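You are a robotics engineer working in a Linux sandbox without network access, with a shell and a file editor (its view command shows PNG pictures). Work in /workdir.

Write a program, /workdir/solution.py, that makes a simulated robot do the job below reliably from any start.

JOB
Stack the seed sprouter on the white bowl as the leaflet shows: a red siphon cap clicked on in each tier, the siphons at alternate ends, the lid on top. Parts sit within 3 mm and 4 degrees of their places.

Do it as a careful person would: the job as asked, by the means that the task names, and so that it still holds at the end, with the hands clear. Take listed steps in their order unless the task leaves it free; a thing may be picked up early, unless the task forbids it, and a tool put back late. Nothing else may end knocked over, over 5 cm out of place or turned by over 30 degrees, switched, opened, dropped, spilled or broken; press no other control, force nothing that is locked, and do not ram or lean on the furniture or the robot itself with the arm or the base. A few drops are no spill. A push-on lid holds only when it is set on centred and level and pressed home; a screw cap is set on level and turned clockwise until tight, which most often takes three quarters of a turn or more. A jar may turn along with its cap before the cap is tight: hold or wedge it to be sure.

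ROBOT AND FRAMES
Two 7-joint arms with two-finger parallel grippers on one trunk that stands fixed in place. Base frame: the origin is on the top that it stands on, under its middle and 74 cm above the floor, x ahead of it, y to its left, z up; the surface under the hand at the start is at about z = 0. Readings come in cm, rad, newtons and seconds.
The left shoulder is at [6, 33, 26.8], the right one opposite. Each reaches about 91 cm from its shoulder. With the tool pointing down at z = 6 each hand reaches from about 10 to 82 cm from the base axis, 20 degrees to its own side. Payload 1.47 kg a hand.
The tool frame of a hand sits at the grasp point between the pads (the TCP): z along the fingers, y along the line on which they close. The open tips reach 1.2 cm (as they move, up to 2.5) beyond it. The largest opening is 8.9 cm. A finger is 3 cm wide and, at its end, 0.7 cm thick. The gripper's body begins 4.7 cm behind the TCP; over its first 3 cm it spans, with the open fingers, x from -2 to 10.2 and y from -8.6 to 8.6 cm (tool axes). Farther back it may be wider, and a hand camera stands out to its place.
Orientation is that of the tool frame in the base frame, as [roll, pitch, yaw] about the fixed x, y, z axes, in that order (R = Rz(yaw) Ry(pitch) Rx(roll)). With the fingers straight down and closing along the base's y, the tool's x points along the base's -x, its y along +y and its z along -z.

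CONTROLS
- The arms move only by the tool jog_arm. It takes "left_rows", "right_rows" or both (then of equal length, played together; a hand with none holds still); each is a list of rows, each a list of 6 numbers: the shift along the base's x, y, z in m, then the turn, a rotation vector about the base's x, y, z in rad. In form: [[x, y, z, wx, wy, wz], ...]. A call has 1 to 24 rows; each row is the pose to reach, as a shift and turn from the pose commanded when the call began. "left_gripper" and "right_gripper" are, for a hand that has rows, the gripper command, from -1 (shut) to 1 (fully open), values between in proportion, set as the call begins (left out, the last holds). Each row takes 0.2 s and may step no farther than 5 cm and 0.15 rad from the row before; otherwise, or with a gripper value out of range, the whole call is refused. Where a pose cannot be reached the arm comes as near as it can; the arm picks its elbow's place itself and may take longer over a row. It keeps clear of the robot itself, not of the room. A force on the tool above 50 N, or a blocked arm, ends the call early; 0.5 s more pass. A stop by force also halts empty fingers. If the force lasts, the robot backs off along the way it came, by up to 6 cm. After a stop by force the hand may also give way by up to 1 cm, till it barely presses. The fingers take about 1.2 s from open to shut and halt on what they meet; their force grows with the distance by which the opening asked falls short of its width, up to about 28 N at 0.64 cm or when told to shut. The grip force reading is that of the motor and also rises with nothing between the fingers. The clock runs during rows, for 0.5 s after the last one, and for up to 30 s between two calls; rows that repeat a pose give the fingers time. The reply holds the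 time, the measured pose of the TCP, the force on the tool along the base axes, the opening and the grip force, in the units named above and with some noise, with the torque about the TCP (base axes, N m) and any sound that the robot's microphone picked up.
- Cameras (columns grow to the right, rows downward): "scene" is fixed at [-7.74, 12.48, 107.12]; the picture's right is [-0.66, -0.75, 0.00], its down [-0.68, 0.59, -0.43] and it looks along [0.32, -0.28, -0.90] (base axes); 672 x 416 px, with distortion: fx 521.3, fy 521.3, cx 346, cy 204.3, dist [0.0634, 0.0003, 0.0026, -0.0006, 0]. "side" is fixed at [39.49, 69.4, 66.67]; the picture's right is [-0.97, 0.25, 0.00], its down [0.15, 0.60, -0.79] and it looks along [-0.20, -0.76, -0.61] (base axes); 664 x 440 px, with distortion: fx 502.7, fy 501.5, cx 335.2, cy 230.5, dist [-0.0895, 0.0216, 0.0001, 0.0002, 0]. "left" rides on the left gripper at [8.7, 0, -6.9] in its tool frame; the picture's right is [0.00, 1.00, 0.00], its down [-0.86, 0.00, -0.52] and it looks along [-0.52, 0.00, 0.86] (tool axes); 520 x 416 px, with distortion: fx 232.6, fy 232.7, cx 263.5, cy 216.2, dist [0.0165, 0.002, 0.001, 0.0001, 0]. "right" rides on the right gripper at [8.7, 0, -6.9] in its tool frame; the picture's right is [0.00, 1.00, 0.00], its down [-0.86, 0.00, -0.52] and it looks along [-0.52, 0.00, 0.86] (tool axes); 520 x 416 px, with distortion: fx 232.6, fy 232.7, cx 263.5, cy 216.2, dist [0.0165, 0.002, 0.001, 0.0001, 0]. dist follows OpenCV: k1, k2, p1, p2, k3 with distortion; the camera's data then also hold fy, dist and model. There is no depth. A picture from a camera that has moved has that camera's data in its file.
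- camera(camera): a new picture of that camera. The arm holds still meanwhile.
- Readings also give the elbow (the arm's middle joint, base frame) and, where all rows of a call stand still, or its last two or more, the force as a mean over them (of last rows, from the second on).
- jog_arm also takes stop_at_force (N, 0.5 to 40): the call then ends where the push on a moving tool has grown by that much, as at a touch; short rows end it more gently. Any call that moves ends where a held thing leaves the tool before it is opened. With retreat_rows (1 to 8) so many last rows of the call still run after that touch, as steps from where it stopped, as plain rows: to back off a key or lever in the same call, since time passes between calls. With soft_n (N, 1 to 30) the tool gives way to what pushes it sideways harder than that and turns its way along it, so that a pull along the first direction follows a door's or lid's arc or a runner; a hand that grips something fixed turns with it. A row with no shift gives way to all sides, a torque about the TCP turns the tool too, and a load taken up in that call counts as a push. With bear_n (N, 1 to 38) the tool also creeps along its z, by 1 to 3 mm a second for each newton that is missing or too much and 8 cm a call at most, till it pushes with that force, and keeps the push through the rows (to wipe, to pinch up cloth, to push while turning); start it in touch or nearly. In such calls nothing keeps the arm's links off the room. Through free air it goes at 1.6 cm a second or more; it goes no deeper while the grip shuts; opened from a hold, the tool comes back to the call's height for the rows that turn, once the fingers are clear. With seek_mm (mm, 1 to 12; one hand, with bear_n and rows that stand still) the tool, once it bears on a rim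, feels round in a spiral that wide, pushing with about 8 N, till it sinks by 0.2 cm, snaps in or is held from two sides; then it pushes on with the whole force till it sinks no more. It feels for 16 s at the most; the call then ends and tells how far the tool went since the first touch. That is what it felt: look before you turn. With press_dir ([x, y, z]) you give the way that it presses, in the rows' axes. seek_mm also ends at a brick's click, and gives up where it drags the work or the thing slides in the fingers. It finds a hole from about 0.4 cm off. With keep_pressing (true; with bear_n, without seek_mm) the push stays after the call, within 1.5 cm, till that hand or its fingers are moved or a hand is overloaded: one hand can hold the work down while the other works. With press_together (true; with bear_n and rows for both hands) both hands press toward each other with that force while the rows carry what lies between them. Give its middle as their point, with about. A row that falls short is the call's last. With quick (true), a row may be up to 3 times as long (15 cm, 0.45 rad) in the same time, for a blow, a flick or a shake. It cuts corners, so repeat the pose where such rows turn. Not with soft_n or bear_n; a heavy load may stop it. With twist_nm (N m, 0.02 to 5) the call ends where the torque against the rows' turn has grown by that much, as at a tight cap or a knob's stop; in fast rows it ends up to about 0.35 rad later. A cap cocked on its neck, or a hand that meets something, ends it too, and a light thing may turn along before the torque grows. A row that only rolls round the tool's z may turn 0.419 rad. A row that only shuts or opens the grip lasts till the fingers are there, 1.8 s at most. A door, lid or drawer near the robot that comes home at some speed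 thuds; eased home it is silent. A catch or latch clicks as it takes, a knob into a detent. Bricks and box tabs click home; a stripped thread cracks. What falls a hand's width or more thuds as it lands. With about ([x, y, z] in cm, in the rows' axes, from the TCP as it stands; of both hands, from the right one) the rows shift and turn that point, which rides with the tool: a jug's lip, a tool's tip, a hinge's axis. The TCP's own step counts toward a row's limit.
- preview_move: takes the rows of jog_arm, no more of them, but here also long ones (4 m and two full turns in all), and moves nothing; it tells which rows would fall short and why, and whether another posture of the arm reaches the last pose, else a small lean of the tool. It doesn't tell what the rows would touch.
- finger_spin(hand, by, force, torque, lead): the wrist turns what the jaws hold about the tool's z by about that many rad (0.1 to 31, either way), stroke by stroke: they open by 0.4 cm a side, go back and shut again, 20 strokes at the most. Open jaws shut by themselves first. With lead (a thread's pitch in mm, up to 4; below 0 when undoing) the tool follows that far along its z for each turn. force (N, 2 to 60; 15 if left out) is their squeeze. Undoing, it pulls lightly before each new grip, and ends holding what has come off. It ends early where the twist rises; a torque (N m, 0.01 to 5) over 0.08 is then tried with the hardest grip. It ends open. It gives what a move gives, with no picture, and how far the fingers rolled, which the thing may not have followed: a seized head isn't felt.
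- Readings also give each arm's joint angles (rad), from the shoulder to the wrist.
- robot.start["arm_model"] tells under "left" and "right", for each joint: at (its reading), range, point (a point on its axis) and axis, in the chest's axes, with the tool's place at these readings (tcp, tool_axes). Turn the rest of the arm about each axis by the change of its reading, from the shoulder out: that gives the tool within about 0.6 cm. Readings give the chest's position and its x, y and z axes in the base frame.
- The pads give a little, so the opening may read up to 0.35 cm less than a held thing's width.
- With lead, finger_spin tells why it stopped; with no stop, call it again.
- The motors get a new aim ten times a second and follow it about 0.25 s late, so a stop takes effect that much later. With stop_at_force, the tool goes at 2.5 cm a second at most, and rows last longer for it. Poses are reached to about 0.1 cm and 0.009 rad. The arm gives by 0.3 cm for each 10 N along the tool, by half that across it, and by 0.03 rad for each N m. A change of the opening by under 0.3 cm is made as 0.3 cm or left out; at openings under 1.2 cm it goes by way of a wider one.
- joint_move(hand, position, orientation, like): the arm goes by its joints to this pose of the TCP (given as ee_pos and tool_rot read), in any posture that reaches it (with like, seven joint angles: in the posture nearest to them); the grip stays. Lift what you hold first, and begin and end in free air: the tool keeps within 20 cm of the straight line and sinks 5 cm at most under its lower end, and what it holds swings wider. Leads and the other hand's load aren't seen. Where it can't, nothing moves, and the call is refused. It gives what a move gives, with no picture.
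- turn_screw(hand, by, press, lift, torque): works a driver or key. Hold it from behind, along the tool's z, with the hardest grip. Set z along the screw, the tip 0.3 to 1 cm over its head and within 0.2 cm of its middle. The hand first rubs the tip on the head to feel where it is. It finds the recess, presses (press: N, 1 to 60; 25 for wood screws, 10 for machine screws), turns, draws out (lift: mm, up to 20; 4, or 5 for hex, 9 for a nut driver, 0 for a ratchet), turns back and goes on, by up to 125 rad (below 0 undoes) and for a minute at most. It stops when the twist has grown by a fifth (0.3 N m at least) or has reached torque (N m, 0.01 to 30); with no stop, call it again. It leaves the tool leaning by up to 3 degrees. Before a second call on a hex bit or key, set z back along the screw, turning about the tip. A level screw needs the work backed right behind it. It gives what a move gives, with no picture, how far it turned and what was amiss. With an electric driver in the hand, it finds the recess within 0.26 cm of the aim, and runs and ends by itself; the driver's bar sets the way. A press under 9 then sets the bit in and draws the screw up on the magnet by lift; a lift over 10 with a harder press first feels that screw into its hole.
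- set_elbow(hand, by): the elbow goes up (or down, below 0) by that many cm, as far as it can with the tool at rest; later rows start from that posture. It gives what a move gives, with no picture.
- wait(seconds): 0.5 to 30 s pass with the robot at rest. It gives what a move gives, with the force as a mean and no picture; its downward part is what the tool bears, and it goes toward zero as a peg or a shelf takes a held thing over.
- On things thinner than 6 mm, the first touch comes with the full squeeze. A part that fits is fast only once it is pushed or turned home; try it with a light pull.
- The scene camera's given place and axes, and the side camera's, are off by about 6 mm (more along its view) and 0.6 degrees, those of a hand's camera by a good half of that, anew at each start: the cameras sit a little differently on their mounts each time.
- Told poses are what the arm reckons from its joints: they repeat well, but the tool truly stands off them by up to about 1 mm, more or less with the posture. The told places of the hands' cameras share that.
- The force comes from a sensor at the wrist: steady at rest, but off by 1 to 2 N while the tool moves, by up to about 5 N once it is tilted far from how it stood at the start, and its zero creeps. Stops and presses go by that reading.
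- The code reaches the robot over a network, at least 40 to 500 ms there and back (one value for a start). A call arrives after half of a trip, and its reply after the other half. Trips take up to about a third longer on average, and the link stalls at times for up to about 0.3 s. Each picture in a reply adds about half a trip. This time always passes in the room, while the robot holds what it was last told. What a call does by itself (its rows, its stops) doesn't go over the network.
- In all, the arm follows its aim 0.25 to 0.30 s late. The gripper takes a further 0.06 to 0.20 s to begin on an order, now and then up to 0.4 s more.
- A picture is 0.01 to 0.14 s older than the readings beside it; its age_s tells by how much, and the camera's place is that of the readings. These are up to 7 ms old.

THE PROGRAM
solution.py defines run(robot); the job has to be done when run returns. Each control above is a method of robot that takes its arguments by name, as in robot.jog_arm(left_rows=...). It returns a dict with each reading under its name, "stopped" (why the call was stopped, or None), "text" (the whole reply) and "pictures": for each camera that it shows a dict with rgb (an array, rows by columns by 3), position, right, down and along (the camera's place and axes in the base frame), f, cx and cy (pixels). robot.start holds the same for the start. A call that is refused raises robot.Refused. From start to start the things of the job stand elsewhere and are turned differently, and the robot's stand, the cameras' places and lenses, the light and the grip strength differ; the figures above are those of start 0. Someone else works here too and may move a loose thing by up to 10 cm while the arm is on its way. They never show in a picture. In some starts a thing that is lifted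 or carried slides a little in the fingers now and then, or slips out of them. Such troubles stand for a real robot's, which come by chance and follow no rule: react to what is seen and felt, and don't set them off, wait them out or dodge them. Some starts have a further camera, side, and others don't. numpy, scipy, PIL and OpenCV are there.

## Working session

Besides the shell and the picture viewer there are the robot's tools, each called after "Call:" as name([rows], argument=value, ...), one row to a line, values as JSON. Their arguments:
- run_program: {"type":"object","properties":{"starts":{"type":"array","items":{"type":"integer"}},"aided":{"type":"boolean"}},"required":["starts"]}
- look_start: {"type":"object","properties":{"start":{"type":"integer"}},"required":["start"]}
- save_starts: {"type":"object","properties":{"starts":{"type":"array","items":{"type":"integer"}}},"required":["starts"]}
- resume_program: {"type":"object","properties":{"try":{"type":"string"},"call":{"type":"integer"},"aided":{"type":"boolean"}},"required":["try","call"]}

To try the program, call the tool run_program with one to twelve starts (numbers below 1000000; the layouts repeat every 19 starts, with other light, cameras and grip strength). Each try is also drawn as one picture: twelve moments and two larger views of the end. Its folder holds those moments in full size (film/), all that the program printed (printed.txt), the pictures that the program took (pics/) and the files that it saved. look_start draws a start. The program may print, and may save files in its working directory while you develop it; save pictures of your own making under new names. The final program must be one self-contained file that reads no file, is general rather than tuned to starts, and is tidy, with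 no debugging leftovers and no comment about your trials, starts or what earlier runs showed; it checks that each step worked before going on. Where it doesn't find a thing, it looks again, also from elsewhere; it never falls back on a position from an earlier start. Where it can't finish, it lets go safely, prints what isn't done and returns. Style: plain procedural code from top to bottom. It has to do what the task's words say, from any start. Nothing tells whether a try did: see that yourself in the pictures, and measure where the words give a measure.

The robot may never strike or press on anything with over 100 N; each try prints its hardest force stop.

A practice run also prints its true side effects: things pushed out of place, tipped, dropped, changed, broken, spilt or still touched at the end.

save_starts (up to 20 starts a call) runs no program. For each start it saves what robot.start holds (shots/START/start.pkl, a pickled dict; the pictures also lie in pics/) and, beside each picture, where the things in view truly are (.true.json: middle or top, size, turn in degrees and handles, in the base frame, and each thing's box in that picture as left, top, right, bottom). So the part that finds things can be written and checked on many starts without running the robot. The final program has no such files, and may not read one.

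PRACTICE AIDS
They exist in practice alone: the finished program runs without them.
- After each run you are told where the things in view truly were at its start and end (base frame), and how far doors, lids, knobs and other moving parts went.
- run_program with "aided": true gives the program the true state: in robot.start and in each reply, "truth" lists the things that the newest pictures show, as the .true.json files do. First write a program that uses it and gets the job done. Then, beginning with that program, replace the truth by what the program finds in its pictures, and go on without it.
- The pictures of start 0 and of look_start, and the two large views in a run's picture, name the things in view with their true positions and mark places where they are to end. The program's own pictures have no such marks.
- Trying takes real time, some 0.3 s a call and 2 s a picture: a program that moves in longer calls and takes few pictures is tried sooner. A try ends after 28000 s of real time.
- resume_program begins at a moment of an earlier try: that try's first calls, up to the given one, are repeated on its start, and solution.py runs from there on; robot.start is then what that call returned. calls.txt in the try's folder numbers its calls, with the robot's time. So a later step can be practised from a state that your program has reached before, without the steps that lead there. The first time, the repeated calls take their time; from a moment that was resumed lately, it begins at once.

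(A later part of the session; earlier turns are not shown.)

```bash
cd /workdir && wc -l src/*.py && cat src/a_head.py src/b_motion.py
```

```text
  114 src/a_head.py
  398 src/b_motion.py
  398 src/c_vision.py
  272 src/d_look.py
  302 src/e_handle.py
  220 src/f_caps.py
   72 src/g_run.py
 1776 total
"""Stack the seed sprouter on its bowl in the leaflet's order: tier, cap, tier, cap, tier, cap, lid.

Lengths are in cm, forces in N.  A thing is a dict with its kind, its place p and its axes R.
The origin of a bowl or tier is the middle of its rim, with x toward the (first) siphon; that of
the lid is the middle of its upper face; that of a cap is its middle, with z toward its shut end.
"""
import cv2
import numpy as np
from scipy.ndimage import gaussian_filter1d, map_coordinates
from scipy.optimize import least_squares
from scipy.spatial.distance import cdist
from scipy.spatial.transform import Rotation

# ---------------------------------------------------------------- the parts

HALF_LENGTH, HALF_WIDTH, CORNER = 7.5, 5.0, 1.6
WALL = 0.28
BOWL_HEIGHT = 4.8
TIER_RISE = 3.4             # from rim to rim in the stack
FOOT = 0.6                  # how far a tier or the lid reaches into the rim below it
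LID_PLATE = 0.3
KNOB_RADIUS, KNOB_HEIGHT = 1.1, 2.0
CAP_RADIUS, CAP_HALF = 0.85, 1.1
SPIGOT = np.array([4.85, 0.0, -3.2])     # the cap's seat in a tier
BOARD = 0.9
LEAFLET_HALF, LEAFLET_DEPTH, LEAFLET_HEIGHT = 21.0, 19.3, 26.5
COLOUR = {"bowl": "white", "tier": "green", "lid": "white", "cap": "red"}
# How far a standing thing's place (cm) and turn (rad) may be off a rough sighting.
STANDING = {"bowl": (3, 3, 0.05, 1e-3, 1e-3, 0.2), "tier": (3, 3, 0.5, 0.01, 0.01, 0.2), "lid": (3, 3, 0.7, 0.1, 0.1, 0.2)}
# The same for a held thing, along and about the tool's axes.
SLIDE = {"tier": (0.4, 0.05, 0.3, 0.01, 0.06, 0.005), "lid": (0.3, 0.1, 0.2, 0.005, 0.05, 0.05),
         "cap": (0.1, 0.03, 0.1, 0.003, 0.04, 0.003)}
OPEN_GAP = {"tier": 2.5, "lid": 4.2, "cap": 3.2}
HELD_GAP = {"tier": (0.12, 0.6), "lid": (1.5, 2.7), "cap": (1.3, 2.5)}
DEPTH = {"bowl": BOWL_HEIGHT, "tier": TIER_RISE + FOOT, "lid": LID_PLATE + FOOT}

# ---------------------------------------------------------------- the robot

HANDS = ("right", "left")
MIRROR = {"left": -1.0, "right": 1.0}
SHOULDER = {"left": np.array([6.0, 33.0, 26.8]), "right": np.array([6.0, -33.0, 26.8])}
LINKS = np.array([[0, 0, 0], [0, 0, 0], [0, 0, 29.3], [5.25, 0, 0], [-7.75, 0, 34.25], [0, 0, 0], [-7.6, 0, 9.7]])
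JOINT_MIN = np.array([-3.05, -1.4, -1.6, 0.45, -2.1, 0.0, -3.05])
JOINT_MAX = np.array([3.05, 2.05, 1.6, 3.159, 2.1, 3.10, 3.05])
JOINT_SPARE = np.array([0.25, 0.2, 0.25, 0.1, 0.2, 0.15, 0.25])
# Balls that fill the right arm (the left one mirrors it): link, place in the link's frame, radius.
ARM_BALLS = np.array([
    (0, 0, 0, -28.8, 6.5), (0, 0, 0, -22, 4.8), (0, 0, 0, -17, 4.6), (0, 0, 0, -12, 4.6), (0, 0, 0, -6, 4.8),
    (0, 0, 0, 0, 5), (1, 0, 7.5, 0, 5), (1, 0, 7.5, 6, 4.6), (1, 0, 7.5, 12, 5), (1, 0, 0, 12, 5),
    (1, 0, 0, 18, 4.6), (2, 2, 0, -6, 5), (2, 5.25, 0, 0, 5), (3, 0, -7.5, 0, 4.8), (3, -7.75, -7.5, 7.75, 4.8),
    (3, -7.75, 0, 8, 4.8), (3, -7.75, 0, 14, 4.2), (4, 0, 0, -15, 4.2), (4, 0, -3, -10, 3.6), (4, 0, -7, -5, 3.4),
    (4, 0, -7, 0, 4), (5, 0, 0, 0, 4.2), (5, -7.6, 0, -3, 4.6), (5, -7.6, 0, 4, 4.2)])
# The post between the arms, as balls in the base frame.
POST_BALLS = np.array([(0, 0, 0, 6), (5, 0, 9, 4.5), (0, 0, 9, 4.5), (-7, 0, 9, 4.5)]
                      + [(-0.255 * (z - 10), 0, z, 3) for z in range(14, 75, 4)])
CAMERA_PLACE = np.array([8.7, 0.0, -6.9])           # in the tool frame
CAMERA_ALONG = np.array([-0.516, 0.0, 0.856])
CAMERA_DOWN = np.array([-0.856, 0.0, -0.516])
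CAMERA_SLANT = 31.0
MOUNT_DOUBT = np.array([0.5, 0.5, 1.0, 0.01, 0.01, 0.01])
LOOKOUT = np.array([0.0, -0.95, 0.0, 2.42, 0.2, 1.42, 0.0])
PARKED = np.array([0.0, -0.7, 0.0, 1.7, 0.0, 2.0, 0.0])
BLUR = 0.25                 # pixels
WIDE = 8.9
PAD_HALF = 1.5
SAFE_HEIGHT = 5.6           # over all that lies loose on the table
UP = np.array([0.0, 0.0, 1.0])

# What the program knows: the newest readings, the cameras' corrections and the things on the table.
state = {}


def turn(axis, degrees):
    return Rotation.from_euler(axis, degrees, degrees=True).as_matrix()


def unit(v):
    return v / np.maximum(np.linalg.norm(v, axis=-1, keepdims=True), 1e-9)


def yaw_of(R):
    return np.degrees(np.arctan2(R[1, 0], R[0, 0]))


def tilt_of(R):
    return np.degrees(np.arccos(np.clip(R[2, 2], -1, 1)))


def angle_between(A, B):
    return np.degrees(Rotation.from_matrix(A @ B.T).magnitude())


def wrap(degrees):
    return (degrees + 180) % 360 - 180


def thing(kind, p, R):
    return {"kind": kind, "p": np.array(p, float), "R": np.array(R, float)}


def tool_axes(yaw, lean=0.0):
    """Fingers down, camera toward yaw; a lean above 0 raises the camera's side."""
    return turn("z", yaw) @ turn("y", -lean) @ np.diag([1.0, -1.0, -1.0])


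def tip_reach(gap):
    """How far the finger tips stand beyond the TCP at this opening."""
    return np.sqrt(5.5 ** 2 - (gap / 2 - 0.9) ** 2) - 3.0


def other(hand):
    return "left" if hand == "right" else "right"


# ---------------------------------------------------------------- kinematics

def forward(hand, q):
    """For many sets of joint angles: TCP, tool axes, and each link's origin and axes."""
    q = np.atleast_2d(q)
    R = np.tile(np.eye(3), (len(q), 1, 1))
    p = np.tile(SHOULDER[hand], (len(q), 1))
    origins, frames = [], []
    for i in range(7):
        p = p + R @ LINKS[i]
        angle = q[:, i:i + 1] * (1.0 if i % 2 else MIRROR[hand])
        c, s = np.cos(angle), np.sin(angle)
        x, y, z = R[:, :, 0], R[:, :, 1], R[:, :, 2]
        R = np.stack([c * x - s * z, y, s * x + c * z] if i % 2 else [c * x + s * y, c * y - s * x, z], -1)
        origins.append(p)
        frames.append(R)
    return p + 15.0 * R[:, :, 2], R * [-1, -1, 1], np.stack(origins, 1), np.stack(frames, 1)


def inverse(hand, p, R, q, rounds):
    """Joint angles near q that reach the poses p, R, and which of them do."""
    q = np.array(q, float)
    miss = np.ones(len(q))
    for _ in range(rounds):
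        todo = np.flatnonzero(miss > 5e-4)
        if not len(todo):
            break
        tcp, tool, origins, frames = forward(hand, q[todo])
        axes = np.where((np.arange(7) % 2 == 1)[:, None], frames[..., 1], MIRROR[hand] * frames[..., 2])
        error = np.hstack([(p[todo] - tcp) / 25, Rotation.from_matrix(R[todo] @ tool.transpose(0, 2, 1)).as_rotvec()])
        J = np.concatenate([np.cross(axes, tcp[:, None] - origins) / 25, axes], 2)
        step = (J @ np.linalg.solve(J.transpose(0, 2, 1) @ J + 1e-3 * np.eye(6), error[..., None]))[..., 0]
        q[todo] += step * np.minimum(1, 0.5 / (np.abs(step).max(1, keepdims=True) + 1e-9))
        miss[todo] = np.abs(error).max(1)
    return q, miss < 2e-3


def first_guesses(hand, p, R):
    """Postures to begin the search from: the elbow up or to a side."""
    w = p - 24.7 * R[:, :, 2] - SHOULDER[hand]
    heading = np.arctan2(w[:, 1], w[:, 0])
    pitch = np.arctan2(R[:, 0, 2] * np.cos(heading) + R[:, 1, 2] * np.sin(heading), R[:, 2, 2]) % (2 * np.pi)
    guesses = []
    for swivel, roll in ((0, 0), (0.6, 0), (-0.6, 0), (0.7, 1.2), (-0.7, -1.2)):
        out = np.maximum(np.hypot(w[:, 0], w[:, 1]) - 7 * np.cos(roll), 5)
        d = np.clip(np.hypot(out, w[:, 2]), 16, 63)
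        q2 = 1.394 - np.arctan2(w[:, 2], out) - np.arccos((29.77 ** 2 + d * d - 35.12 ** 2) / (2 * 29.77 * d))
        q4 = 3.542 - np.arccos((29.77 ** 2 + 35.12 ** 2 - d * d) / (2 * 29.77 * 35.12))
        zero = np.zeros(len(p))
        q = np.stack([MIRROR[hand] * heading - swivel, q2, zero + swivel, q4, zero + roll, pitch - q2 - q4, zero], 1)
        rest = forward(hand, q)[1].transpose(0, 2, 1) @ R
        q[:, 6] = MIRROR[hand] * np.arctan2(rest[:, 1, 0] - rest[:, 0, 1], rest[:, 0, 0] + rest[:, 1, 1])
        guesses.append(q)
    return np.stack(guesses, 1)


# ---------------------------------------------------------------- keeping clear

def hand_balls(gap):
    """Balls that fill a hand, in the tool frame: place, radius, and the room that each is to keep."""
    tip = tip_reach(gap)
    balls = [(0, 0, -16.5, 4.4, 0.8), (9.3, 0, -8.3, 2.0, 0.5), (6, 0, -10.7, 1.2, 0.5)]
    for s in (-1, 1):
        balls += [(0, 2 * s, -8, 3.3, 0.6), (0, 1.3 * s, -12, 3.7, 0.6), (1.5, 3.6 * s, -6, 1.6, 0.5),
                  (-1.2, 3.6 * s, -6, 1.6, 0.5), (-4.5, 0.8 * s, -9.4, 1.9, 0.4),
                  (0, s * (4 + 0.37 * gap), -4.9, 1.4, 0.4), (0, s * (gap / 2 + 1.3), tip - 4.4, 1.3, 0.3)]
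        balls += [(x, s * (gap / 2 + 0.35), tip - 0.35, 0.36, 0.1) for x in (-1.15, -0.4, 0.4, 1.15)]
        balls += [(x, s * (gap / 2 + 0.65), tip - z, 0.66, 0.1) for x in (-0.9, 0, 0.9) for z in (1.7, 2.9)]
    return np.array(balls)


def outline(inset=0.0, per_side=0):
    """Points round the rounded rectangle of bowl, tiers and lid."""
    points = []
    for k, (sx, sy) in enumerate(((1, 1), (-1, 1), (-1, -1), (1, -1))):
        angles = (k + np.linspace(0, 1, 7)) * np.pi / 2
        arc = (CORNER - inset) * np.stack([np.cos(angles), np.sin(angles)], 1)
        points.append(arc + [sx * (HALF_LENGTH - CORNER), sy * (HALF_WIDTH - CORNER)])
    for k in range(4):
        points[k] = np.vstack([points[k], np.linspace(points[k][-1], points[(k + 1) % 4][0], per_side + 2)[1:-1]])
    return np.vstack(points)


def load_balls(load):
    """Balls round a held thing, whose pose is given in the tool frame."""
    if load["kind"] == "cap":
        return np.array([[*load["p"], 1.0, 0.0]])
    ring = outline(0.5, 4)[::2]
    heights = {-0.5, 0.5 - DEPTH[load["kind"]]}
    points = np.vstack([np.c_[ring, np.full(len(ring), z)] for z in heights]) @ load["R"].T + load["p"]
    return np.c_[points, np.full(len(points), 0.5), np.full(len(points), 0.3)]


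def robot_balls(hand, q, gap, load=None):
    """Centres of the balls of an arm, its hand and its load; their radii, room and link numbers."""
    tcp, tool, origins, frames = forward(hand, q)
    links = ARM_BALLS[:, 0].astype(int)
    local = ARM_BALLS[:, 1:4] * [1, MIRROR[hand], 1]
    arm = origins[:, links] + np.einsum("nkij,kj->nki", frames[:, links], local)
    end = hand_balls(gap) if load is None else np.vstack([hand_balls(gap), load_balls(load)])
    centres = np.concatenate([arm, tcp[:, None] + end[:, :3] @ tool.transpose(0, 2, 1)], 1)
    return (centres, np.r_[ARM_BALLS[:, 4], end[:, 3]], np.r_[np.full(len(links), 1.0), end[:, 4]],
            np.r_[links, np.full(len(end), 7)])


def prism_distance(across, z, bottom, top):
    along = np.maximum(z - top, bottom - z)
    return np.hypot(np.maximum(across, 0), np.maximum(along, 0)) + np.minimum(np.maximum(across, along), 0)


def across_outline(points):
    """Signed distance from the rounded rectangle, as seen from above."""
    a, b = np.abs(points[..., 0]) - HALF_LENGTH + CORNER, np.abs(points[..., 1]) - HALF_WIDTH + CORNER
    return np.hypot(np.maximum(a, 0), np.maximum(b, 0)) + np.minimum(np.maximum(a, b), 0) - CORNER


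def distance_to(item, points):
    """Signed distance of points from a thing."""
    v = (points - item["p"]) @ item["R"]
    x, y, z = v[..., 0], v[..., 1], v[..., 2]
    if item["kind"] == "cap":
        return prism_distance(np.hypot(x, y) - CAP_RADIUS, z, -CAP_HALF, CAP_HALF)
    if item["kind"] == "leaflet":
        ramp = (z * LEAFLET_DEPTH - x * LEAFLET_HEIGHT) / np.hypot(LEAFLET_DEPTH, LEAFLET_HEIGHT)
        return np.maximum(np.maximum(ramp, z - LEAFLET_HEIGHT), np.abs(y) - LEAFLET_HALF) - 1.0
    across = across_outline(v)
    if item["kind"] == "lid":
        knob = prism_distance(np.hypot(x, y) - KNOB_RADIUS, z, 0, KNOB_HEIGHT)
        return np.minimum(prism_distance(across, z, -DEPTH["lid"], 0), knob)
    bottom = -DEPTH[item["kind"]]
    walls = prism_distance(np.abs(across + WALL / 2) - WALL / 2, z, bottom, 0)
    return np.minimum(walls, prism_distance(across, z, bottom, bottom + 0.6))


def stack_parts():
    """The bowl and what has been stacked on it."""
    bowl = state["bowl"]
    if bowl is None:
        return []
    return [bowl] + [tier_seat(level) for level in range(state["level"])]


def tier_seat(level):
    """Where the tier of this level belongs: the siphons lie at alternate ends."""
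    bowl = state["bowl"]
    return thing("tier", bowl["p"] + UP * TIER_RISE * (level + 1), bowl["R"] @ turn("z", 180 * level))


def obstacles(spare=()):
    items = stack_parts() + state["tiers"] + state["caps"] + [state["lid"], state["leaflet"]]
    return [item for item in items if item is not None and not any(item is s for s in spare)]


def ball_gaps(centres, radii, balls):
    gaps = cdist(centres.reshape(-1, 3), balls[:, :3]) - balls[:, 3]
    return gaps.min(1).reshape(centres.shape[:2]) - radii


def clearance(hand, q, gap, load=None, spare=(), floor=-0.5, partner=PARKED):
    """The least room to spare of each posture; below 0 it comes too near something."""
    centres, radii, room, links = robot_balls(hand, q, gap, load)
    moving = links >= 1
    C, r = centres[:, moving], radii[moving] + room[moving]
    ground = np.maximum(np.where(room[moving] > 0.35, BOARD, -1.0), floor)
    front = state["front"] - C[..., 0]
    spaces = [np.minimum(C[..., 2] - ground, np.minimum(front, C[..., 1] - state["side"])) - r]
    spaces += [distance_to(item, C) - r for item in obstacles(spare)]
    rest, rest_radii, _, rest_links = robot_balls(other(hand), partner, WIDE)
    spaces.append(ball_gaps(C, r, np.vstack([POST_BALLS, np.c_[rest[0], rest_radii + (rest_links > 0)]])))
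    least = np.min(spaces, axis=(0, 2))
    for near, far, margin in ((links <= 1, links >= 4, 2.6), ((links == 2) | (links == 3), links >= 5, 0.5),
                              (links == 4, links == 7, 0.5)):
        gaps = np.linalg.norm(centres[:, near, None] - centres[:, None, far], axis=3)
        least = np.minimum(least, (gaps - radii[near, None] - radii[far]).min((1, 2)) - margin)
    return least


def best_postures(hand, routes, gap, load, spare, floor):
    """Routes are lists of tool poses that lie a short straight move apart.

    Gives the cost of each route (inf: not to be done) and the posture at its last pose.
    """
    places = np.array([[p for p, _ in route] for route in routes])
    axes = np.array([[R for _, R in route] for route in routes])
    q = first_guesses(hand, places[:, 0], axes[:, 0])
    owner = np.repeat(np.arange(len(routes)), q.shape[1])
    q = q.reshape(-1, 7)
    cost = np.zeros(len(q))
    for k in range(places.shape[1]):
        q, good = inverse(hand, places[owner, k], axes[owner, k], q, 12 if k else 25)
        if k == 0:
            q = np.where(np.arange(7) % 2 == 0, (q + np.pi) % (2 * np.pi) - np.pi, q)
        good &= ((q > JOINT_MIN + JOINT_SPARE) & (q < JOINT_MAX - JOINT_SPARE)).all(1)
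        good &= np.linalg.norm((forward(hand, q)[2][:, 5] - SHOULDER[hand])[:, :2], axis=1) > 9
        q, owner, cost = q[good], owner[good], cost[good]
        if not len(q):
            break
        room = clearance(hand, q, gap, load, spare, floor)
        awkward = (0.6 * np.abs(q[:, 2]) + 0.4 * np.abs(q[:, 4]) + 3 * np.maximum(0.35 - np.abs(q[:, 5]), 0)
                   + np.maximum(np.abs(q[:, 6]) - 2.3, 0) + 3 * np.maximum(q[:, 3] - 2.9, 0))
        cost += (awkward + 1.5 * np.maximum(1 - room, 0)) / places.shape[1]
        q, owner, cost = q[room > 0], owner[room > 0], cost[room > 0]
    cost += 0.15 * np.abs(q - joints(hand)).max(1, initial=0)
    for posture in state["unreached"][hand]:
        cost += 3.0 * (np.abs(q - posture).max(1, initial=0) < 0.25)
    costs, postures = np.full(len(routes), np.inf), np.zeros((len(routes), 7))
    for i in np.argsort(-cost):
        costs[owner[i]], postures[owner[i]] = cost[i], q[i]
    return costs, postures


def choose(hand, options, gap, load=None, spare=(), floor=-0.5):
    """The cheapest of these options (each has a cost and a route) that the hand can do, with its posture, or None."""
    options = sorted(options, key=lambda option: option["cost"])
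    best = None
    for k in range(0, len(options), 24):
        batch = options[k:k + 24]
        if best and batch[0]["cost"] + 0.4 > best["cost"]:
            break
        costs, postures = best_postures(hand, [option["route"] for option in batch], gap, load, spare, floor)
        for option, cost, posture in zip(batch, costs + [option["cost"] for option in batch], postures):
            if cost < (best["cost"] if best else np.inf):
                best = {**option, "cost": cost, "hand": hand, "posture": posture}
    return best


def cheapest(plans):
    return min((plan for plan in plans if plan), key=lambda plan: plan["cost"], default=None)


def lowest(p, R, gap, load=None):
    """The height of the lowest point of a hand and its load."""
    balls = hand_balls(gap) if load is None else np.vstack([hand_balls(gap), load_balls(load)])
    return (p[2] + balls[:, :3] @ R[2] - balls[:, 3] - balls[:, 4]).min()


def hover_over(p, R, gap, load=None, least=3.0):
    """The pose straight over this one from which the hand may travel."""
    return p + UP * max(least, SAFE_HEIGHT + 0.8 - lowest(p, R, gap, load)), R


def line_between(a, b):
    return np.linspace(a, b, int(np.abs(b - a)[:6].max() / 0.06 + np.abs(b - a)[6] / 0.15) + 3)


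def find_path(hand, goal, gap, load):
    """Postures to pass through on the way to goal, or None."""
    start, partner = joints(hand), joints(other(hand))
    least = min(0.0, clearance(hand, np.array([start, goal]), gap, load, (), SAFE_HEIGHT, partner).min() - 0.05)

    def free(a, b):
        line = line_between(a, b)
        ends = np.minimum(np.arange(len(line)), np.arange(len(line))[::-1])
        return (clearance(hand, line, gap, load, (), SAFE_HEIGHT, partner) > least + np.minimum(0.1 * ends, 0.4)).all()

    if free(start, goal):
        return [goal]
    tcp, tool = forward(hand, np.array([start, goal]))[:2]
    for rise in (4, 8, 14):
        (a, b), good = inverse(hand, tcp + UP * rise, tool, np.array([start, goal]), 20)
        if good.all() and (np.array([a, b]) > JOINT_MIN).all() and (np.array([a, b]) < JOINT_MAX).all():
            for path in ([a, goal], [b, goal], [a, b, goal]):
                if all(free(u, v) for u, v in zip([start] + path, path)):
                    return path
    random = np.random.default_rng(1)
    trees = [[[start]], [[goal]]]
    for k in range(400):
        grow, meet = trees[k % 2], trees[1 - k % 2]
        base = grow[random.integers(len(grow))]
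        via = base[-1] + random.uniform(0, 0.6) * (meet[0][0] - base[-1]) + random.normal(0, 0.35, 7)
        via = np.clip(via, JOINT_MIN + JOINT_SPARE, JOINT_MAX - JOINT_SPARE)
        if forward(hand, via)[2][0, :, 2].max() < 70 and free(base[-1], via):
            grow.append(base + [via])
            near = min(meet, key=lambda branch: np.abs(branch[-1] - via).sum() + len(branch))
            if free(via, near[-1]):
                path = grow[-1] + near[::-1]
                return (path[::-1] if k % 2 else path)[1:]
    return None


# ---------------------------------------------------------------- moving

def call(control, **arguments):
    """Use a control; keep its readings and what was heard."""
    reply = getattr(state["robot"], control)(**arguments)
    state["read"].update(reply)
    state["heard"] += str(reply.get("heard", ""))
    return reply


def joints(hand):
    return np.array(state["read"][hand + "_joint angles"], float)


def opening(hand):
    return state["read"][hand + "_finger_gap"]


def force(hand):
    return np.array(state["read"][hand + "_contact_force"], float)


def pose(hand):
    read = state["read"]
    return np.array(read[hand + "_ee_pos"], float), Rotation.from_euler("xyz", read[hand + "_tool_rot"]).as_matrix()


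def set_gap(hand, gap):
    command = float(np.clip(2 * gap / WIDE - 1, -1, 1))
    for _ in range(2):
        if gap == 0 or abs(opening(hand) - gap) > 0.3:
            call("jog_arm", **{hand + "_rows": [[0.0] * 6], hand + "_gripper": command})
        if gap == 0 and state["read"][hand + "_grasp_force"] > 10:
            break


def jog(hand, p, R=None, pace=2.5, **options):
    """A straight move to a pose, at pace cm a row; tells why it stopped, if it did."""
    p0, R0 = pose(hand)
    shift = (p - p0) / 100
    rotation = np.zeros(3) if R is None else Rotation.from_matrix(R @ R0.T).as_rotvec()
    count = int(np.clip(np.ceil(max(np.linalg.norm(p - p0) / pace, np.linalg.norm(rotation) / 0.1)), 1, 24))
    rows = [(np.r_[shift, rotation] * (k + 1) / count).tolist() for k in range(count)]
    return call("jog_arm", **{hand + "_rows": rows}, **options)["stopped"]


def settle(hand, p, R):
    """Go to a near pose as exactly as the arm can."""
    for _ in range(3):
        now, axes = pose(hand)
        if np.linalg.norm(now - p) < 0.04 and angle_between(axes, R) < 0.3:
            break
        if jog(hand, p, R, pace=1.5):
            return False
    return np.linalg.norm(pose(hand)[0] - p) < 0.3


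def lower(hand, p, R, touch=3.5):
    """Go down to a pose, the last of it slowly, and stop at a touch; gives how far short the hand stays."""
    stopped = None
    if pose(hand)[0][2] - p[2] > 1.7:
        stopped = jog(hand, p + UP * 1.2, R, pace=0.35, stop_at_force=touch + 1)
    if not stopped:
        stopped = jog(hand, p, R, pace=0.12, stop_at_force=touch)
    log("   lowered", pose(hand)[0] - p, force(hand), bool(stopped))
    return pose(hand)[0][2] - p[2]


def rise(hand, by, pace=1.5):
    return jog(hand, pose(hand)[0] + UP * by, pace=pace)


def come_clear(hand):
    """Go straight up till the hand and its load are clear of all things."""
    for _ in range(3):
        gap, load = opening(hand), state["load"][hand]
        missing = SAFE_HEIGHT + 0.2 - lowest(*pose(hand), gap, load)
        if missing < 0 and min((distance_to(item, pose(hand)[0]) for item in stack_parts()), default=9) > 3.2:
            break
        rise(hand, max(missing + 0.5, 2.5))


def joint_line(hand, goal):
    """Go by the joints, in pieces short enough to stay on the path that was checked."""
    line = line_between(joints(hand), goal)
    tcp, tool = forward(hand, line)[:2]
    chord = np.linspace(tcp[0], tcp[-1], len(tcp))
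    if np.linalg.norm(tcp - chord, axis=1).max() > 10 or min(tcp[0, 2], tcp[-1, 2]) - tcp[:, 2].min() > 3:
        return joint_line(hand, line[len(line) // 2]) and joint_line(hand, goal)
    try:
        reply = call("joint_move", hand=hand, position=tcp[-1].tolist(), like=goal.tolist(),
                     orientation=Rotation.from_matrix(tool[-1]).as_euler("xyz").tolist())
    except state["robot"].Refused:
        log("REFUSED", hand, joints(hand), goal)
        return False
    log("OFF POSTURE", hand, goal, joints(hand)) if np.abs(joints(hand) - goal).max() > 0.3 else None
    return not reply["stopped"]


def go_to(hand, goal):
    """Take the hand, and what it holds, to a posture through free air."""
    if np.abs(joints(hand) - goal).max() < 0.03:
        return True
    come_clear(hand)
    path = find_path(hand, goal, opening(hand), state["load"][hand])
    log("NO PATH", hand, joints(hand), goal) if path is None else None
    return path is not None and all(joint_line(hand, q) for q in path)


def travel(plan):
    """Park the other arm and go to a plan's posture."""
    idle = other(plan["hand"])
    if np.abs(joints(idle) - PARKED).max() > 0.2 and not (go_to(idle, LOOKOUT) and go_to(idle, PARKED)):
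        return False
    if go_to(plan["hand"], plan["posture"]):
        return True
    state["unreached"][plan["hand"]].append(plan["posture"])
    return False
```

```bash
cd /workdir && cat src/c_vision.py
```

```text
# ---------------------------------------------------------------- pictures

def placed(item, points):
    return points @ item["R"].T + item["p"]


def moved(item, change, frame=None):
    """The thing shifted and turned in its own frame, or in another one."""
    origin, axes = frame or (item["p"], item["R"])
    rotation = Rotation.from_rotvec(axes @ change[3:]).as_matrix()
    return {**item, "p": origin + axes @ change[:3] + rotation @ (item["p"] - origin), "R": rotation @ item["R"]}


def held(hand):
    """What a hand holds, in the base frame."""
    p, R = pose(hand)
    load = state["load"][hand]
    return thing(load["kind"], p + R @ load["p"], R @ load["R"])


def in_tool(p, R, item):
    return thing(item["kind"], (item["p"] - p) @ R, R.T @ item["R"])


def corners(kind):
    """Points whose hull is the thing; for all but a cap, the first ring of them is the rim."""
    if kind == "cap":
        angles = np.linspace(0, 2 * np.pi, 32, endpoint=False)
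        rings = ((CAP_RADIUS, -CAP_HALF), (CAP_RADIUS, CAP_HALF - 0.12), (CAP_RADIUS - 0.12, CAP_HALF))
        return np.vstack([np.c_[r * np.cos(angles), r * np.sin(angles), np.full(32, z)] for r, z in rings])
    if kind == "leaflet":
        side = ((-1, 0), (LEAFLET_DEPTH, 0), (LEAFLET_DEPTH, LEAFLET_HEIGHT), (LEAFLET_DEPTH - 1, LEAFLET_HEIGHT))
        return np.array([(x, s * (LEAFLET_HALF + 1), z) for x, z in side for s in (-1, 1)])
    rings = ((0, 0), (0, FOOT - DEPTH[kind]), (WALL, -DEPTH[kind]))
    return np.vstack([np.c_[outline(inset), np.full(len(outline()), z)] for inset, z in rings])


def in_camera(view, points):
    camera = moved(view["told"], state["mount"][view["name"]])
    return (points - camera["p"]) @ camera["R"]


def eye(view):
    return moved(view["told"], state["mount"][view["name"]])["p"]


def project(view, points):
    v = in_camera(view, points)
    x, y = np.clip(np.moveaxis(v[..., :2] / np.maximum(v[..., 2:], 0.05), -1, 0), -30, 30)
    k1, k2, p1, p2, k3 = view["dist"]
    r2 = np.minimum(x * x + y * y, 2.5)
    gain = 1 + r2 * (k1 + r2 * (k2 + r2 * k3))
    bent = [x * gain + 2 * p1 * x * y + p2 * (r2 + 2 * x * x), y * gain + p1 * (r2 + 2 * y * y) + 2 * p2 * x * y]
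    return np.stack(bent, -1) * view["focal"] + view["centre"]


def ray(view, pixel):
    K = np.array([[view["focal"][0], 0, view["centre"][0]], [0, view["focal"][1], view["centre"][1]], [0, 0, 1]])
    flat = cv2.undistortPoints(np.array([[pixel]], float), K, view["dist"])[0, 0]
    return unit(moved(view["told"], state["mount"][view["name"]])["R"] @ np.r_[flat, 1])


def sample(image, pixels):
    return map_coordinates(image, [pixels[..., 1], pixels[..., 0]], order=1, output=np.float32)


def cover(view, mask, points):
    """Blank out what lies behind the hull of these points."""
    ahead = points[in_camera(view, points)[:, 2] > 0.5]
    if len(ahead) >= 3:
        cv2.fillConvexPoly(mask, cv2.convexHull(project(view, ahead).round().astype(np.int32)), 0)


def free_pixels(view, hand):
    """1 where neither the camera's own hand nor another part of the robot is in the way."""
    mask = np.zeros(view["shape"], np.float32)
    mask[3:-3, 3:-3] = 1
    star = unit(np.array([v for v in np.ndindex(3, 3, 3) if v != (1, 1, 1)]) - 1.0)
    for centre, radius in zip(POST_BALLS[:, :3], POST_BALLS[:, 3]):
        cover(view, mask, centre + radius * star)
    for arm in HANDS:
        centres, radii, _, links = robot_balls(arm, joints(arm), opening(arm))
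        for centre, radius, link in zip(centres[0], radii, links):
            if arm != hand or link <= 2:
                cover(view, mask, centre + (radius + 0.5) * star)
    if hand in HANDS:
        p, R = pose(hand)
        inner, tip = opening(hand) / 2, tip_reach(opening(hand))
        finger = ((-0.05, tip + 0.12), (0.8, tip + 0.12), (1.55, tip - 2), (1.7, tip - 4), (-0.05, -4.7))
        link = ((1.9, tip - 4.0), (4.6 - inner / 4, -4.7), (0, -4.7))
        for part in (finger, link):
            for side in (-1, 1):
                cover(view, mask, np.array([(x, side * (inner + y), z) for x in (-1.6, 1.6) for y, z in part]) @ R.T + p)
        cover(view, mask, np.array([(x, y, z) for x in (-3.0, 3.2) for y in (-6, 6) for z in (-4.55, -7)]) @ R.T + p)
    return mask


def take_picture(name):
    """A picture with maps of how green, white and red it is when set against the table's wood."""
    call("wait", seconds=0.5)
    return read_picture(name, call("camera", camera=name)["pictures"][name])


def read_picture(name, shot):
    axes = Rotation.from_matrix(np.c_[shot["right"], shot["down"], shot["along"]]).as_matrix()
    view = {"name": name, "told": thing("camera", shot["position"], axes), "shape": shot["rgb"].shape[:2],
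            "focal": np.array([shot["f"], shot.get("fy", shot["f"])]), "centre": np.array([shot["cx"], shot["cy"]]),
            "dist": np.array(shot.get("dist", np.zeros(5)), float)}
    view["free"] = free_pixels(view, name)
    rgb = cv2.GaussianBlur(np.asarray(shot["rgb"], np.float32), (0, 0), 0.7)
    if name not in state["wood"]:
        pixels = project(view, ground_grid(10, 60, -45, 50, 1.0, 0.0))
        colours = np.stack([sample(rgb[..., k], pixels) for k in range(3)], -1)[sample(view["free"], pixels) > 0.5]
        colours = (colours + 1) / (colours[:, :1] + 1)
        warm = colours[(colours[:, 1] < 0.97) & (colours[:, 1] > 0.55)]
        state["wood"][name] = np.median(warm[warm[:, 2] <= np.percentile(warm[:, 2], 75)], axis=0)
    r, g, b = np.moveaxis(rgb / state["wood"][name], -1, 0)
    plain = 0.68 * r + 0.32 * b
    view["bright"] = r
    view["blue"] = np.log((b + 6) / (r + 6))
    view["amount"] = {"green": g - plain, "white": b - r, "red": (r - g) / np.sqrt(r + g + 20)}
    green = np.clip((np.log((g + 6) / (plain + 6)) - 0.08) / 0.2, 0, 1)
    view["share"] = {"green": green, "white": np.clip((view["blue"] - 0.06) / 0.2, 0, 1) * (1 - green),
                     "red": np.clip((np.log((r + 6) / (g + 6)) - 0.1) / 0.4, 0, 1)}
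    return view


def hide(view, items):
    """The same picture with these things blanked out."""
    mask = view["free"].copy()
    for item in items:
        if item is not None:
            cover(view, mask, placed(item, corners(item["kind"]) * 1.04))
    return {**view, "free": mask}


def ground_grid(x0, x1, y0, y1, cell, z):
    y, x = np.meshgrid(np.arange(y0, y1, cell), np.arange(x0, x1, cell))
    return np.stack([x, y, np.full(x.shape, z)], -1)


def from_above(views, colour, grid):
    """How much of a colour the points of a grid show (0.5 where no picture has them), and which are seen."""
    total, weight = np.zeros((2,) + grid.shape[:-1], np.float32)
    for view in views:
        pixels = project(view, grid)
        steep = np.abs(unit(grid - eye(view))[..., 2]) ** 12 * (sample(view["free"], pixels) > 0.99)
        total += steep * sample(view["share"][colour], pixels)
        weight += steep
    return np.where(weight > 0, total / (weight + 1e-20), 0.5).astype(np.float32), weight > 0


# ---------------------------------------------------------------- fitting outlines

def hull_points(view, item, local):
    """Points of a thing evenly along the outline that these corners make in a picture, and the outline's normals."""
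    v = in_camera(view, placed(item, local))
    flat = v[:, :2] / np.maximum(v[:, 2:], 0.5)
    a = cv2.convexHull(flat.astype(np.float32), returnPoints=False)[:, 0]
    b = np.roll(a, -1)
    length = np.linalg.norm(flat[b] - flat[a], axis=1)
    ends = np.cumsum(length)
    along = np.linspace(0, ends[-1], 48 if item["kind"] == "cap" else 180, endpoint=False)
    k = np.searchsorted(ends, along, side="right")
    share = ((ends[k] - along) / length[k] / v[a[k], 2])[:, None]
    share /= share + ((along - ends[k] + length[k]) / length[k] / v[b[k], 2])[:, None]
    return local[b[k]] + share * (local[a[k]] - local[b[k]]), unit(flat[b[k]] - flat[a[k]])[:, ::-1] * [1, -1]


def contour(view, item, rim_only):
    """Where a thing's colour ends in a picture; a tier's glossy wall shows no green at a grazing angle."""
    local = corners(item["kind"])
    if item["kind"] == "cap":
        return hull_points(view, item, local)
    rim, low = hull_points(view, item, local[:len(outline())]), hull_points(view, item, local)
    points, normals = np.vstack([rim[0], low[0]]), np.vstack([rim[1], low[1]])
    outward = unit(np.sign(points) * np.maximum(np.abs(points) - [HALF_LENGTH - CORNER, HALF_WIDTH - CORNER, 9], 0))
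    facing = (unit((eye(view) - item["p"]) @ item["R"] - points) * outward).sum(1)
    grazing, plain = (0.17, 0.32) if item["kind"] == "tier" else (0.0, -0.1)
    use = np.where(np.arange(len(points)) < len(rim[0]), facing < grazing,
                   (facing > plain) & (points[:, 2] < -1e-6) & (not rim_only))
    return points[use], normals[use]


def edge_points(view, item, reach, rim_only):
    """Where a thing's outline runs in a picture: its own points, their pixels and normals, and how many were sought."""
    points, normals = contour(view, item, rim_only)
    pixels = project(view, placed(item, points))
    use = (sample(view["free"], pixels + 3 * normals) > 0.99) & (sample(view["free"], pixels - 3 * normals) > 0.99)
    points, pixels, normals = points[use], pixels[use], normals[use]
    steps = np.arange(-reach - 4, reach + 4.1, 0.25)
    across = pixels[:, None] + steps[:, None] * normals[:, None]
    colour = COLOUR[item["kind"]]
    share = sample(view["share"][colour], across)
    profile = share if reach > 2 else sample(view["amount"][colour], across)
    fall = -gaussian_filter1d(profile, 3, axis=1, order=1)
    fall *= (sample(view["free"], across) > 0.99) * (1 - 0.4 * (steps / reach) ** 2 * (reach > 2))
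    best = fall[:, 16:-16].argmax(1) + 16
    rows = np.arange(len(best))
    before, peak, after = fall[rows, best - 1], fall[rows, best], fall[rows, best + 1]
    offset = steps[best] + 0.125 * np.clip((after - before) / np.maximum(2 * peak - before - after, 1e-6), -1, 1)
    good = (share[rows, best - 8] - share[rows, best + 12] > 0.25) & (peak >= np.maximum(before, after))
    return points[good], (pixels + offset[:, None] * normals)[good], normals[good], len(points)


def edge_errors(view, item, edges):
    points, pixels, normals, _ = edges
    return ((project(view, placed(item, points)) - pixels) * normals).sum(1)


def fit(views, item, doubt, reaches=(12, 6, 3, 2, 2), rim_only=False, frame=None):
    """Lay a thing's outline on the pictures' edges; doubt tells how far each of its six freedoms may be off.

    The result also holds the share of the outline that was found, and how well that fixes its place.
    """
    doubt = np.array(doubt, float)
    change = np.zeros(7)        # the seventh is how far blur and shade shift all edges outward
    for reach in reaches:
        edges = [edge_points(view, moved(item, change[:6] * doubt, frame), reach, rim_only) for view in views]

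        def errors(x):
            now = moved(item, x[:6] * doubt, frame)
            return np.concatenate([edge_errors(view, now, e) + BLUR * x[6] for view, e in zip(views, edges)] + [x])

        solution = least_squares(errors, change, loss="cauchy", f_scale=max(0.5, reach / 4), max_nfev=25)
        change = solution.x
    near = np.abs(solution.fun[:-7]) < 1.0
    J = solution.jac[:-7, :6][near]
    spread = np.sqrt(np.diag(np.linalg.inv(J.T @ J + np.eye(6)))) * doubt
    return {**moved(item, change[:6] * doubt, frame), "found": near.sum() / max(sum(e[3] for e in edges), 20),
            "error": np.minimum(np.abs(solution.fun), 2).mean(), "spread": np.linalg.norm(spread[:3]), "edges": edges}


def fit_mount(hand, bowl, sightings):
    """Correct a hand camera's told place from the bowl's rim in several pictures.

    Gives the bowl as it then stands, and the worst picture's error in pixels.
    """
    bowl = thing("bowl", [*bowl["p"][:2], BOWL_HEIGHT], turn("z", yaw_of(bowl["R"])))

    def errors(x):
        state["mount"][hand] = x[:6] * MOUNT_DOUBT
        now = moved(bowl, x[7:] * STANDING["bowl"])
        return [edge_errors(view, now, edges) + BLUR * x[6] for view, edges in sightings]

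    x = np.zeros(13)
    for scale in (5.0, 0.5):
        x = least_squares(lambda x: np.concatenate(errors(x) + [x]), x, loss="soft_l1", f_scale=scale, max_nfev=30).x
    left = np.array([np.median(np.abs(e)) for e in errors(x)])
    log("   mount", hand, state["mount"][hand][:3], np.degrees(state["mount"][hand][3:]), "bias", BLUR * x[6], left, moved(bowl, x[7:] * STANDING["bowl"])["p"])
    return moved(bowl, x[7:] * STANDING["bowl"]), left.max()


# ---------------------------------------------------------------- finding things

def find_trays(views, kind, height, box, count):
    """The best places for a bowl, tier or lid within a box (x0, x1, y0, y1), each with its score."""
    cell = 0.4
    grid = ground_grid(box[0] - 10, box[1] + 10, box[2] - 10, box[3] + 10, cell, height - (1.5 if kind == "tier" else 0))
    image = from_above(views, COLOUR[kind], grid)[0]
    stamp = ground_grid(-10.4, 10.5, -10.4, 10.5, cell, 0.0)
    if kind == "tier":
        glare = from_above(views, "white", grid)[0]
        bonus = np.minimum(cv2.blur(image, (25, 25)) - 0.5, 0)
        image = np.maximum(image, np.minimum(image + glare, 0.7))
    else:
        green, seen = from_above(views, "green", grid + UP * (1.0 if kind == "lid" else -2.0))
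        knob = np.minimum(cv2.dilate(cv2.blur(green * seen, (3, 3)), np.ones((7, 7))), 0.8)
        bonus = 0.6 * (knob - 0.8 if kind == "lid" else -knob)
    yaws = np.arange(0, 180, 6)
    scores = []
    for yaw in yaws:
        d = across_outline(stamp @ turn("z", yaw))
        inner, outer = (d < -0.2) & (d > -2.5), (d > 0.2) & (d < 1.6)
        kernel = (inner / inner.sum() - 0.8 * outer / outer.sum()).astype(np.float32)
        scores.append(cv2.filter2D(image, -1, kernel) + bonus)
    scores = np.array(scores)[:, 25:-25, 25:-25]
    grid = grid[25:-25, 25:-25]
    found = []
    for _ in range(count):
        k, i, j = np.unravel_index(scores.argmax(), scores.shape)
        found.append({**thing(kind, [*grid[i, j, :2], height], turn("z", yaws[k])), "score": scores[k, i, j]})
        scores[:, across_outline((grid - found[-1]["p"]) @ found[-1]["R"]) < 3.5] = -1
    return found


def find_leaflet(views):
    """The leaflet is a long white sheet whose lower edge stands on the table, facing the robot."""
    grid = ground_grid(25, 80, -60, 70, 0.5, 0.0)
    image = from_above(views, "white", grid)[0]
    stamp = ground_grid(-10, 10.1, -26, 26.1, 0.5, 0.0)
    best = (-np.inf, None)
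    for yaw in np.arange(-16, 17, 1.0):
        x, y, _ = np.moveaxis(stamp @ turn("z", yaw), -1, 0)
        inner = (x > 0) & (x < 2) & (np.abs(y) < LEAFLET_HALF)
        outer = (np.abs(x) < 2) & (np.abs(y) < LEAFLET_HALF + 3) & ~inner
        score = cv2.filter2D(image, -1, (inner / inner.sum() - outer / outer.sum()).astype(np.float32))
        if score.max() > best[0]:
            best = (score.max(), thing("leaflet", grid.reshape(-1, 3)[score.argmax()], turn("z", yaw)))
    log("leaflet", best[0], best[1]["p"], yaw_of(best[1]["R"]))
    return best[1] if best[0] > 0.4 else None


def find_table_ends(views):
    """How far the wood runs to the right, where a wall stands, and to the left."""
    grid = ground_grid(12, 42, -90, 90, 1.0, 0.0)
    white, seen = from_above(views, "white", grid)
    wood = ((white < 0.25) & seen).mean(0) > 0.35
    return grid[0, wood, 1].min() + 1.5, grid[0, wood, 1].max()


def red_spots(view, height):
    """Cap-sized red spots: each with its place at this height, its pixel and its outline."""
    count, labels, stats, centres = cv2.connectedComponentsWithStats(
        ((view["share"]["red"] > 0.7) & (view["free"] > 0)).astype(np.uint8))
    spots = []
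    for k in np.flatnonzero(stats[1:count, 4] >= 5) + 1:
        direction = ray(view, centres[k])
        p = eye(view) + direction * (height - eye(view)[2]) / min(direction[2], -0.1)
        area = stats[k, 4] * (in_camera(view, p)[2] / view["focal"][0]) ** 2
        if 0.5 < area < 16 and view["share"]["red"][labels == k].max() > 0.99:
            hull = cv2.convexHull(np.argwhere(labels == k)[:, ::-1].astype(np.float32))[:, 0]
            spots.append({"p": p, "pixel": hull.min(0) / 2 + hull.max(0) / 2, "hull": hull, "area": area})
    return spots


def fit_cap(views, spots):
    """A cap from its spot in each of two or more pictures, with either end taken for the shut one."""
    across = [np.eye(3) - np.outer(d, d) for d in (ray(view, spot["pixel"]) for view, spot in zip(views, spots))]
    p = np.linalg.solve(sum(across), sum(M @ eye(view) for M, view in zip(across, views)))
    angles = np.linspace(0, 2 * np.pi, 16, endpoint=False)
    ways = np.array([np.cos(angles), np.sin(angles)])

    def misfit(cap):
        gaps = [(project(view, placed(cap, corners("cap"))) @ ways).max(0) - (spot["hull"] @ ways).max(0)
                for view, spot in zip(views, spots)]
        return sum(np.var(gap[:8] + gap[8:]) for gap in gaps)

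    caps = []
    for tilts, lean_doubt in (((0,), 0.01), ((90,), 0.01), ((30, 60), 0.3)):
        guesses = [thing("cap", p, turn("z", yaw) @ turn("y", tilt)) for tilt in tilts for yaw in range(0, 360, 12)]
        guess = min(guesses, key=misfit)
        level = (p, turn("z", np.degrees(np.arctan2(-guess["R"][0, 1], guess["R"][1, 1]))))
        cap = fit(views, guess, (1, 1, 1, 0.01, lean_doubt, 0.5), (4, 3, 2, 2), frame=level)
        leaning = 15 < tilt_of(cap["R"]) % 90 < 75
        if leaning or lean_doubt < 0.1:
            caps.append((cap["found"] - cap["error"] / 3 - 0.06 * leaning, cap))
    log("   cap fits", [(round(tilt_of(c["R"])), round(c["found"], 2), round(c["error"], 2)) for _, c in caps])
    cap = max(caps, key=lambda pair: pair[0])[1]
    tilt, heading = tilt_of(cap["R"]), np.degrees(np.arctan2(cap["R"][1, 2], cap["R"][0, 2]))
    return {**cap, "R": turn("z", heading) @ turn("y", tilt if 15 < tilt % 90 < 75 else 90 * round(tilt / 90))}


def hole_votes(view, cap):
    """Above 0 where the picture shows that the cap's z points to its shut end, below 0 for the reverse."""
    angles = np.linspace(0, 2 * np.pi, 16, endpoint=False)
    circle = np.c_[np.cos(angles), np.sin(angles), np.zeros(16)]
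    for end in (-1, 1):
        middle = UP * end * CAP_HALF
        facing = unit(eye(view) - placed(cap, middle)) @ cap["R"][:, 2] * end
        inner, outer = (project(view, placed(cap, middle + radius * circle)) for radius in (0.15, 0.64))
        hidden = sample(view["free"], outer).min() < 0.99 or np.median(sample(view["share"]["red"], outer)) < 0.3
        if facing > 0.35 and not hidden:
            ratio = sample(view["bright"], inner).mean() / np.percentile(sample(view["bright"], outer), 25)
            log("   end", end, "facing", facing, "ratio", ratio)
            return end * np.clip((ratio - 0.87) / 0.12, -1, 1) * min(1.0, (facing - 0.3) / 0.3)
    return 0.0


def spigot_votes(view, tier):
    """Above 0 where the spigot is at the tier's +x end: it is round, and the ribs stop short of it."""
    marks = []
    for end in (1, -1):
        patch = ground_grid(4.0, 6.3, -3.2, 3.21, 0.08, -3.5) * [end, 1, 1]
        pixels = project(view, placed(tier, patch))
        if sample(view["free"], pixels).mean() < 0.95:
            return 0.0
        image = np.log(sample(view["bright"], pixels) + 10)
        side, strips = np.abs(patch[0, :, 1]), image.mean(0)
        ribs = np.abs(strips - gaussian_filter1d(strips, 3))[(side > 1.4) & (side < 3)].mean()
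        marks.append(np.log((np.abs(image[4:] - image[:-4])[:, side < 1.0].mean() + 1e-3) / (ribs + 1e-3)))
    log("   spigot", marks[0] - marks[1])
    return marks[0] - marks[1]


def dot_votes(view, bowl):
    """Above 0 where the picture shows that the bowl's blue dot is on its -y wall, below 0 for the reverse."""
    angles = np.linspace(0, 2 * np.pi, 12, endpoint=False)
    for side in (-1, 1):
        middle = np.array([0.0, side * HALF_WIDTH, -BOWL_HEIGHT / 2])
        disc = middle + 0.55 * np.c_[np.cos(angles), np.zeros(12), np.sin(angles)]
        pixels = project(view, placed(bowl, np.array([disc, disc + [2.3, 0, 0], disc - [2.3, 0, 0]])))
        facing = unit(eye(view) - placed(bowl, middle)) @ bowl["R"][:, 1] * side
        if facing > 0.25 and sample(view["free"], pixels).min() > 0.99:
            blue = sample(view["blue"], pixels).mean(1)
            log("   dot side", side, "facing", facing, blue[0] - blue[1:].mean())
            return -side * np.clip((blue[0] - blue[1:].mean() - 0.12) / 0.1, -1, 1)
    return 0.0
```

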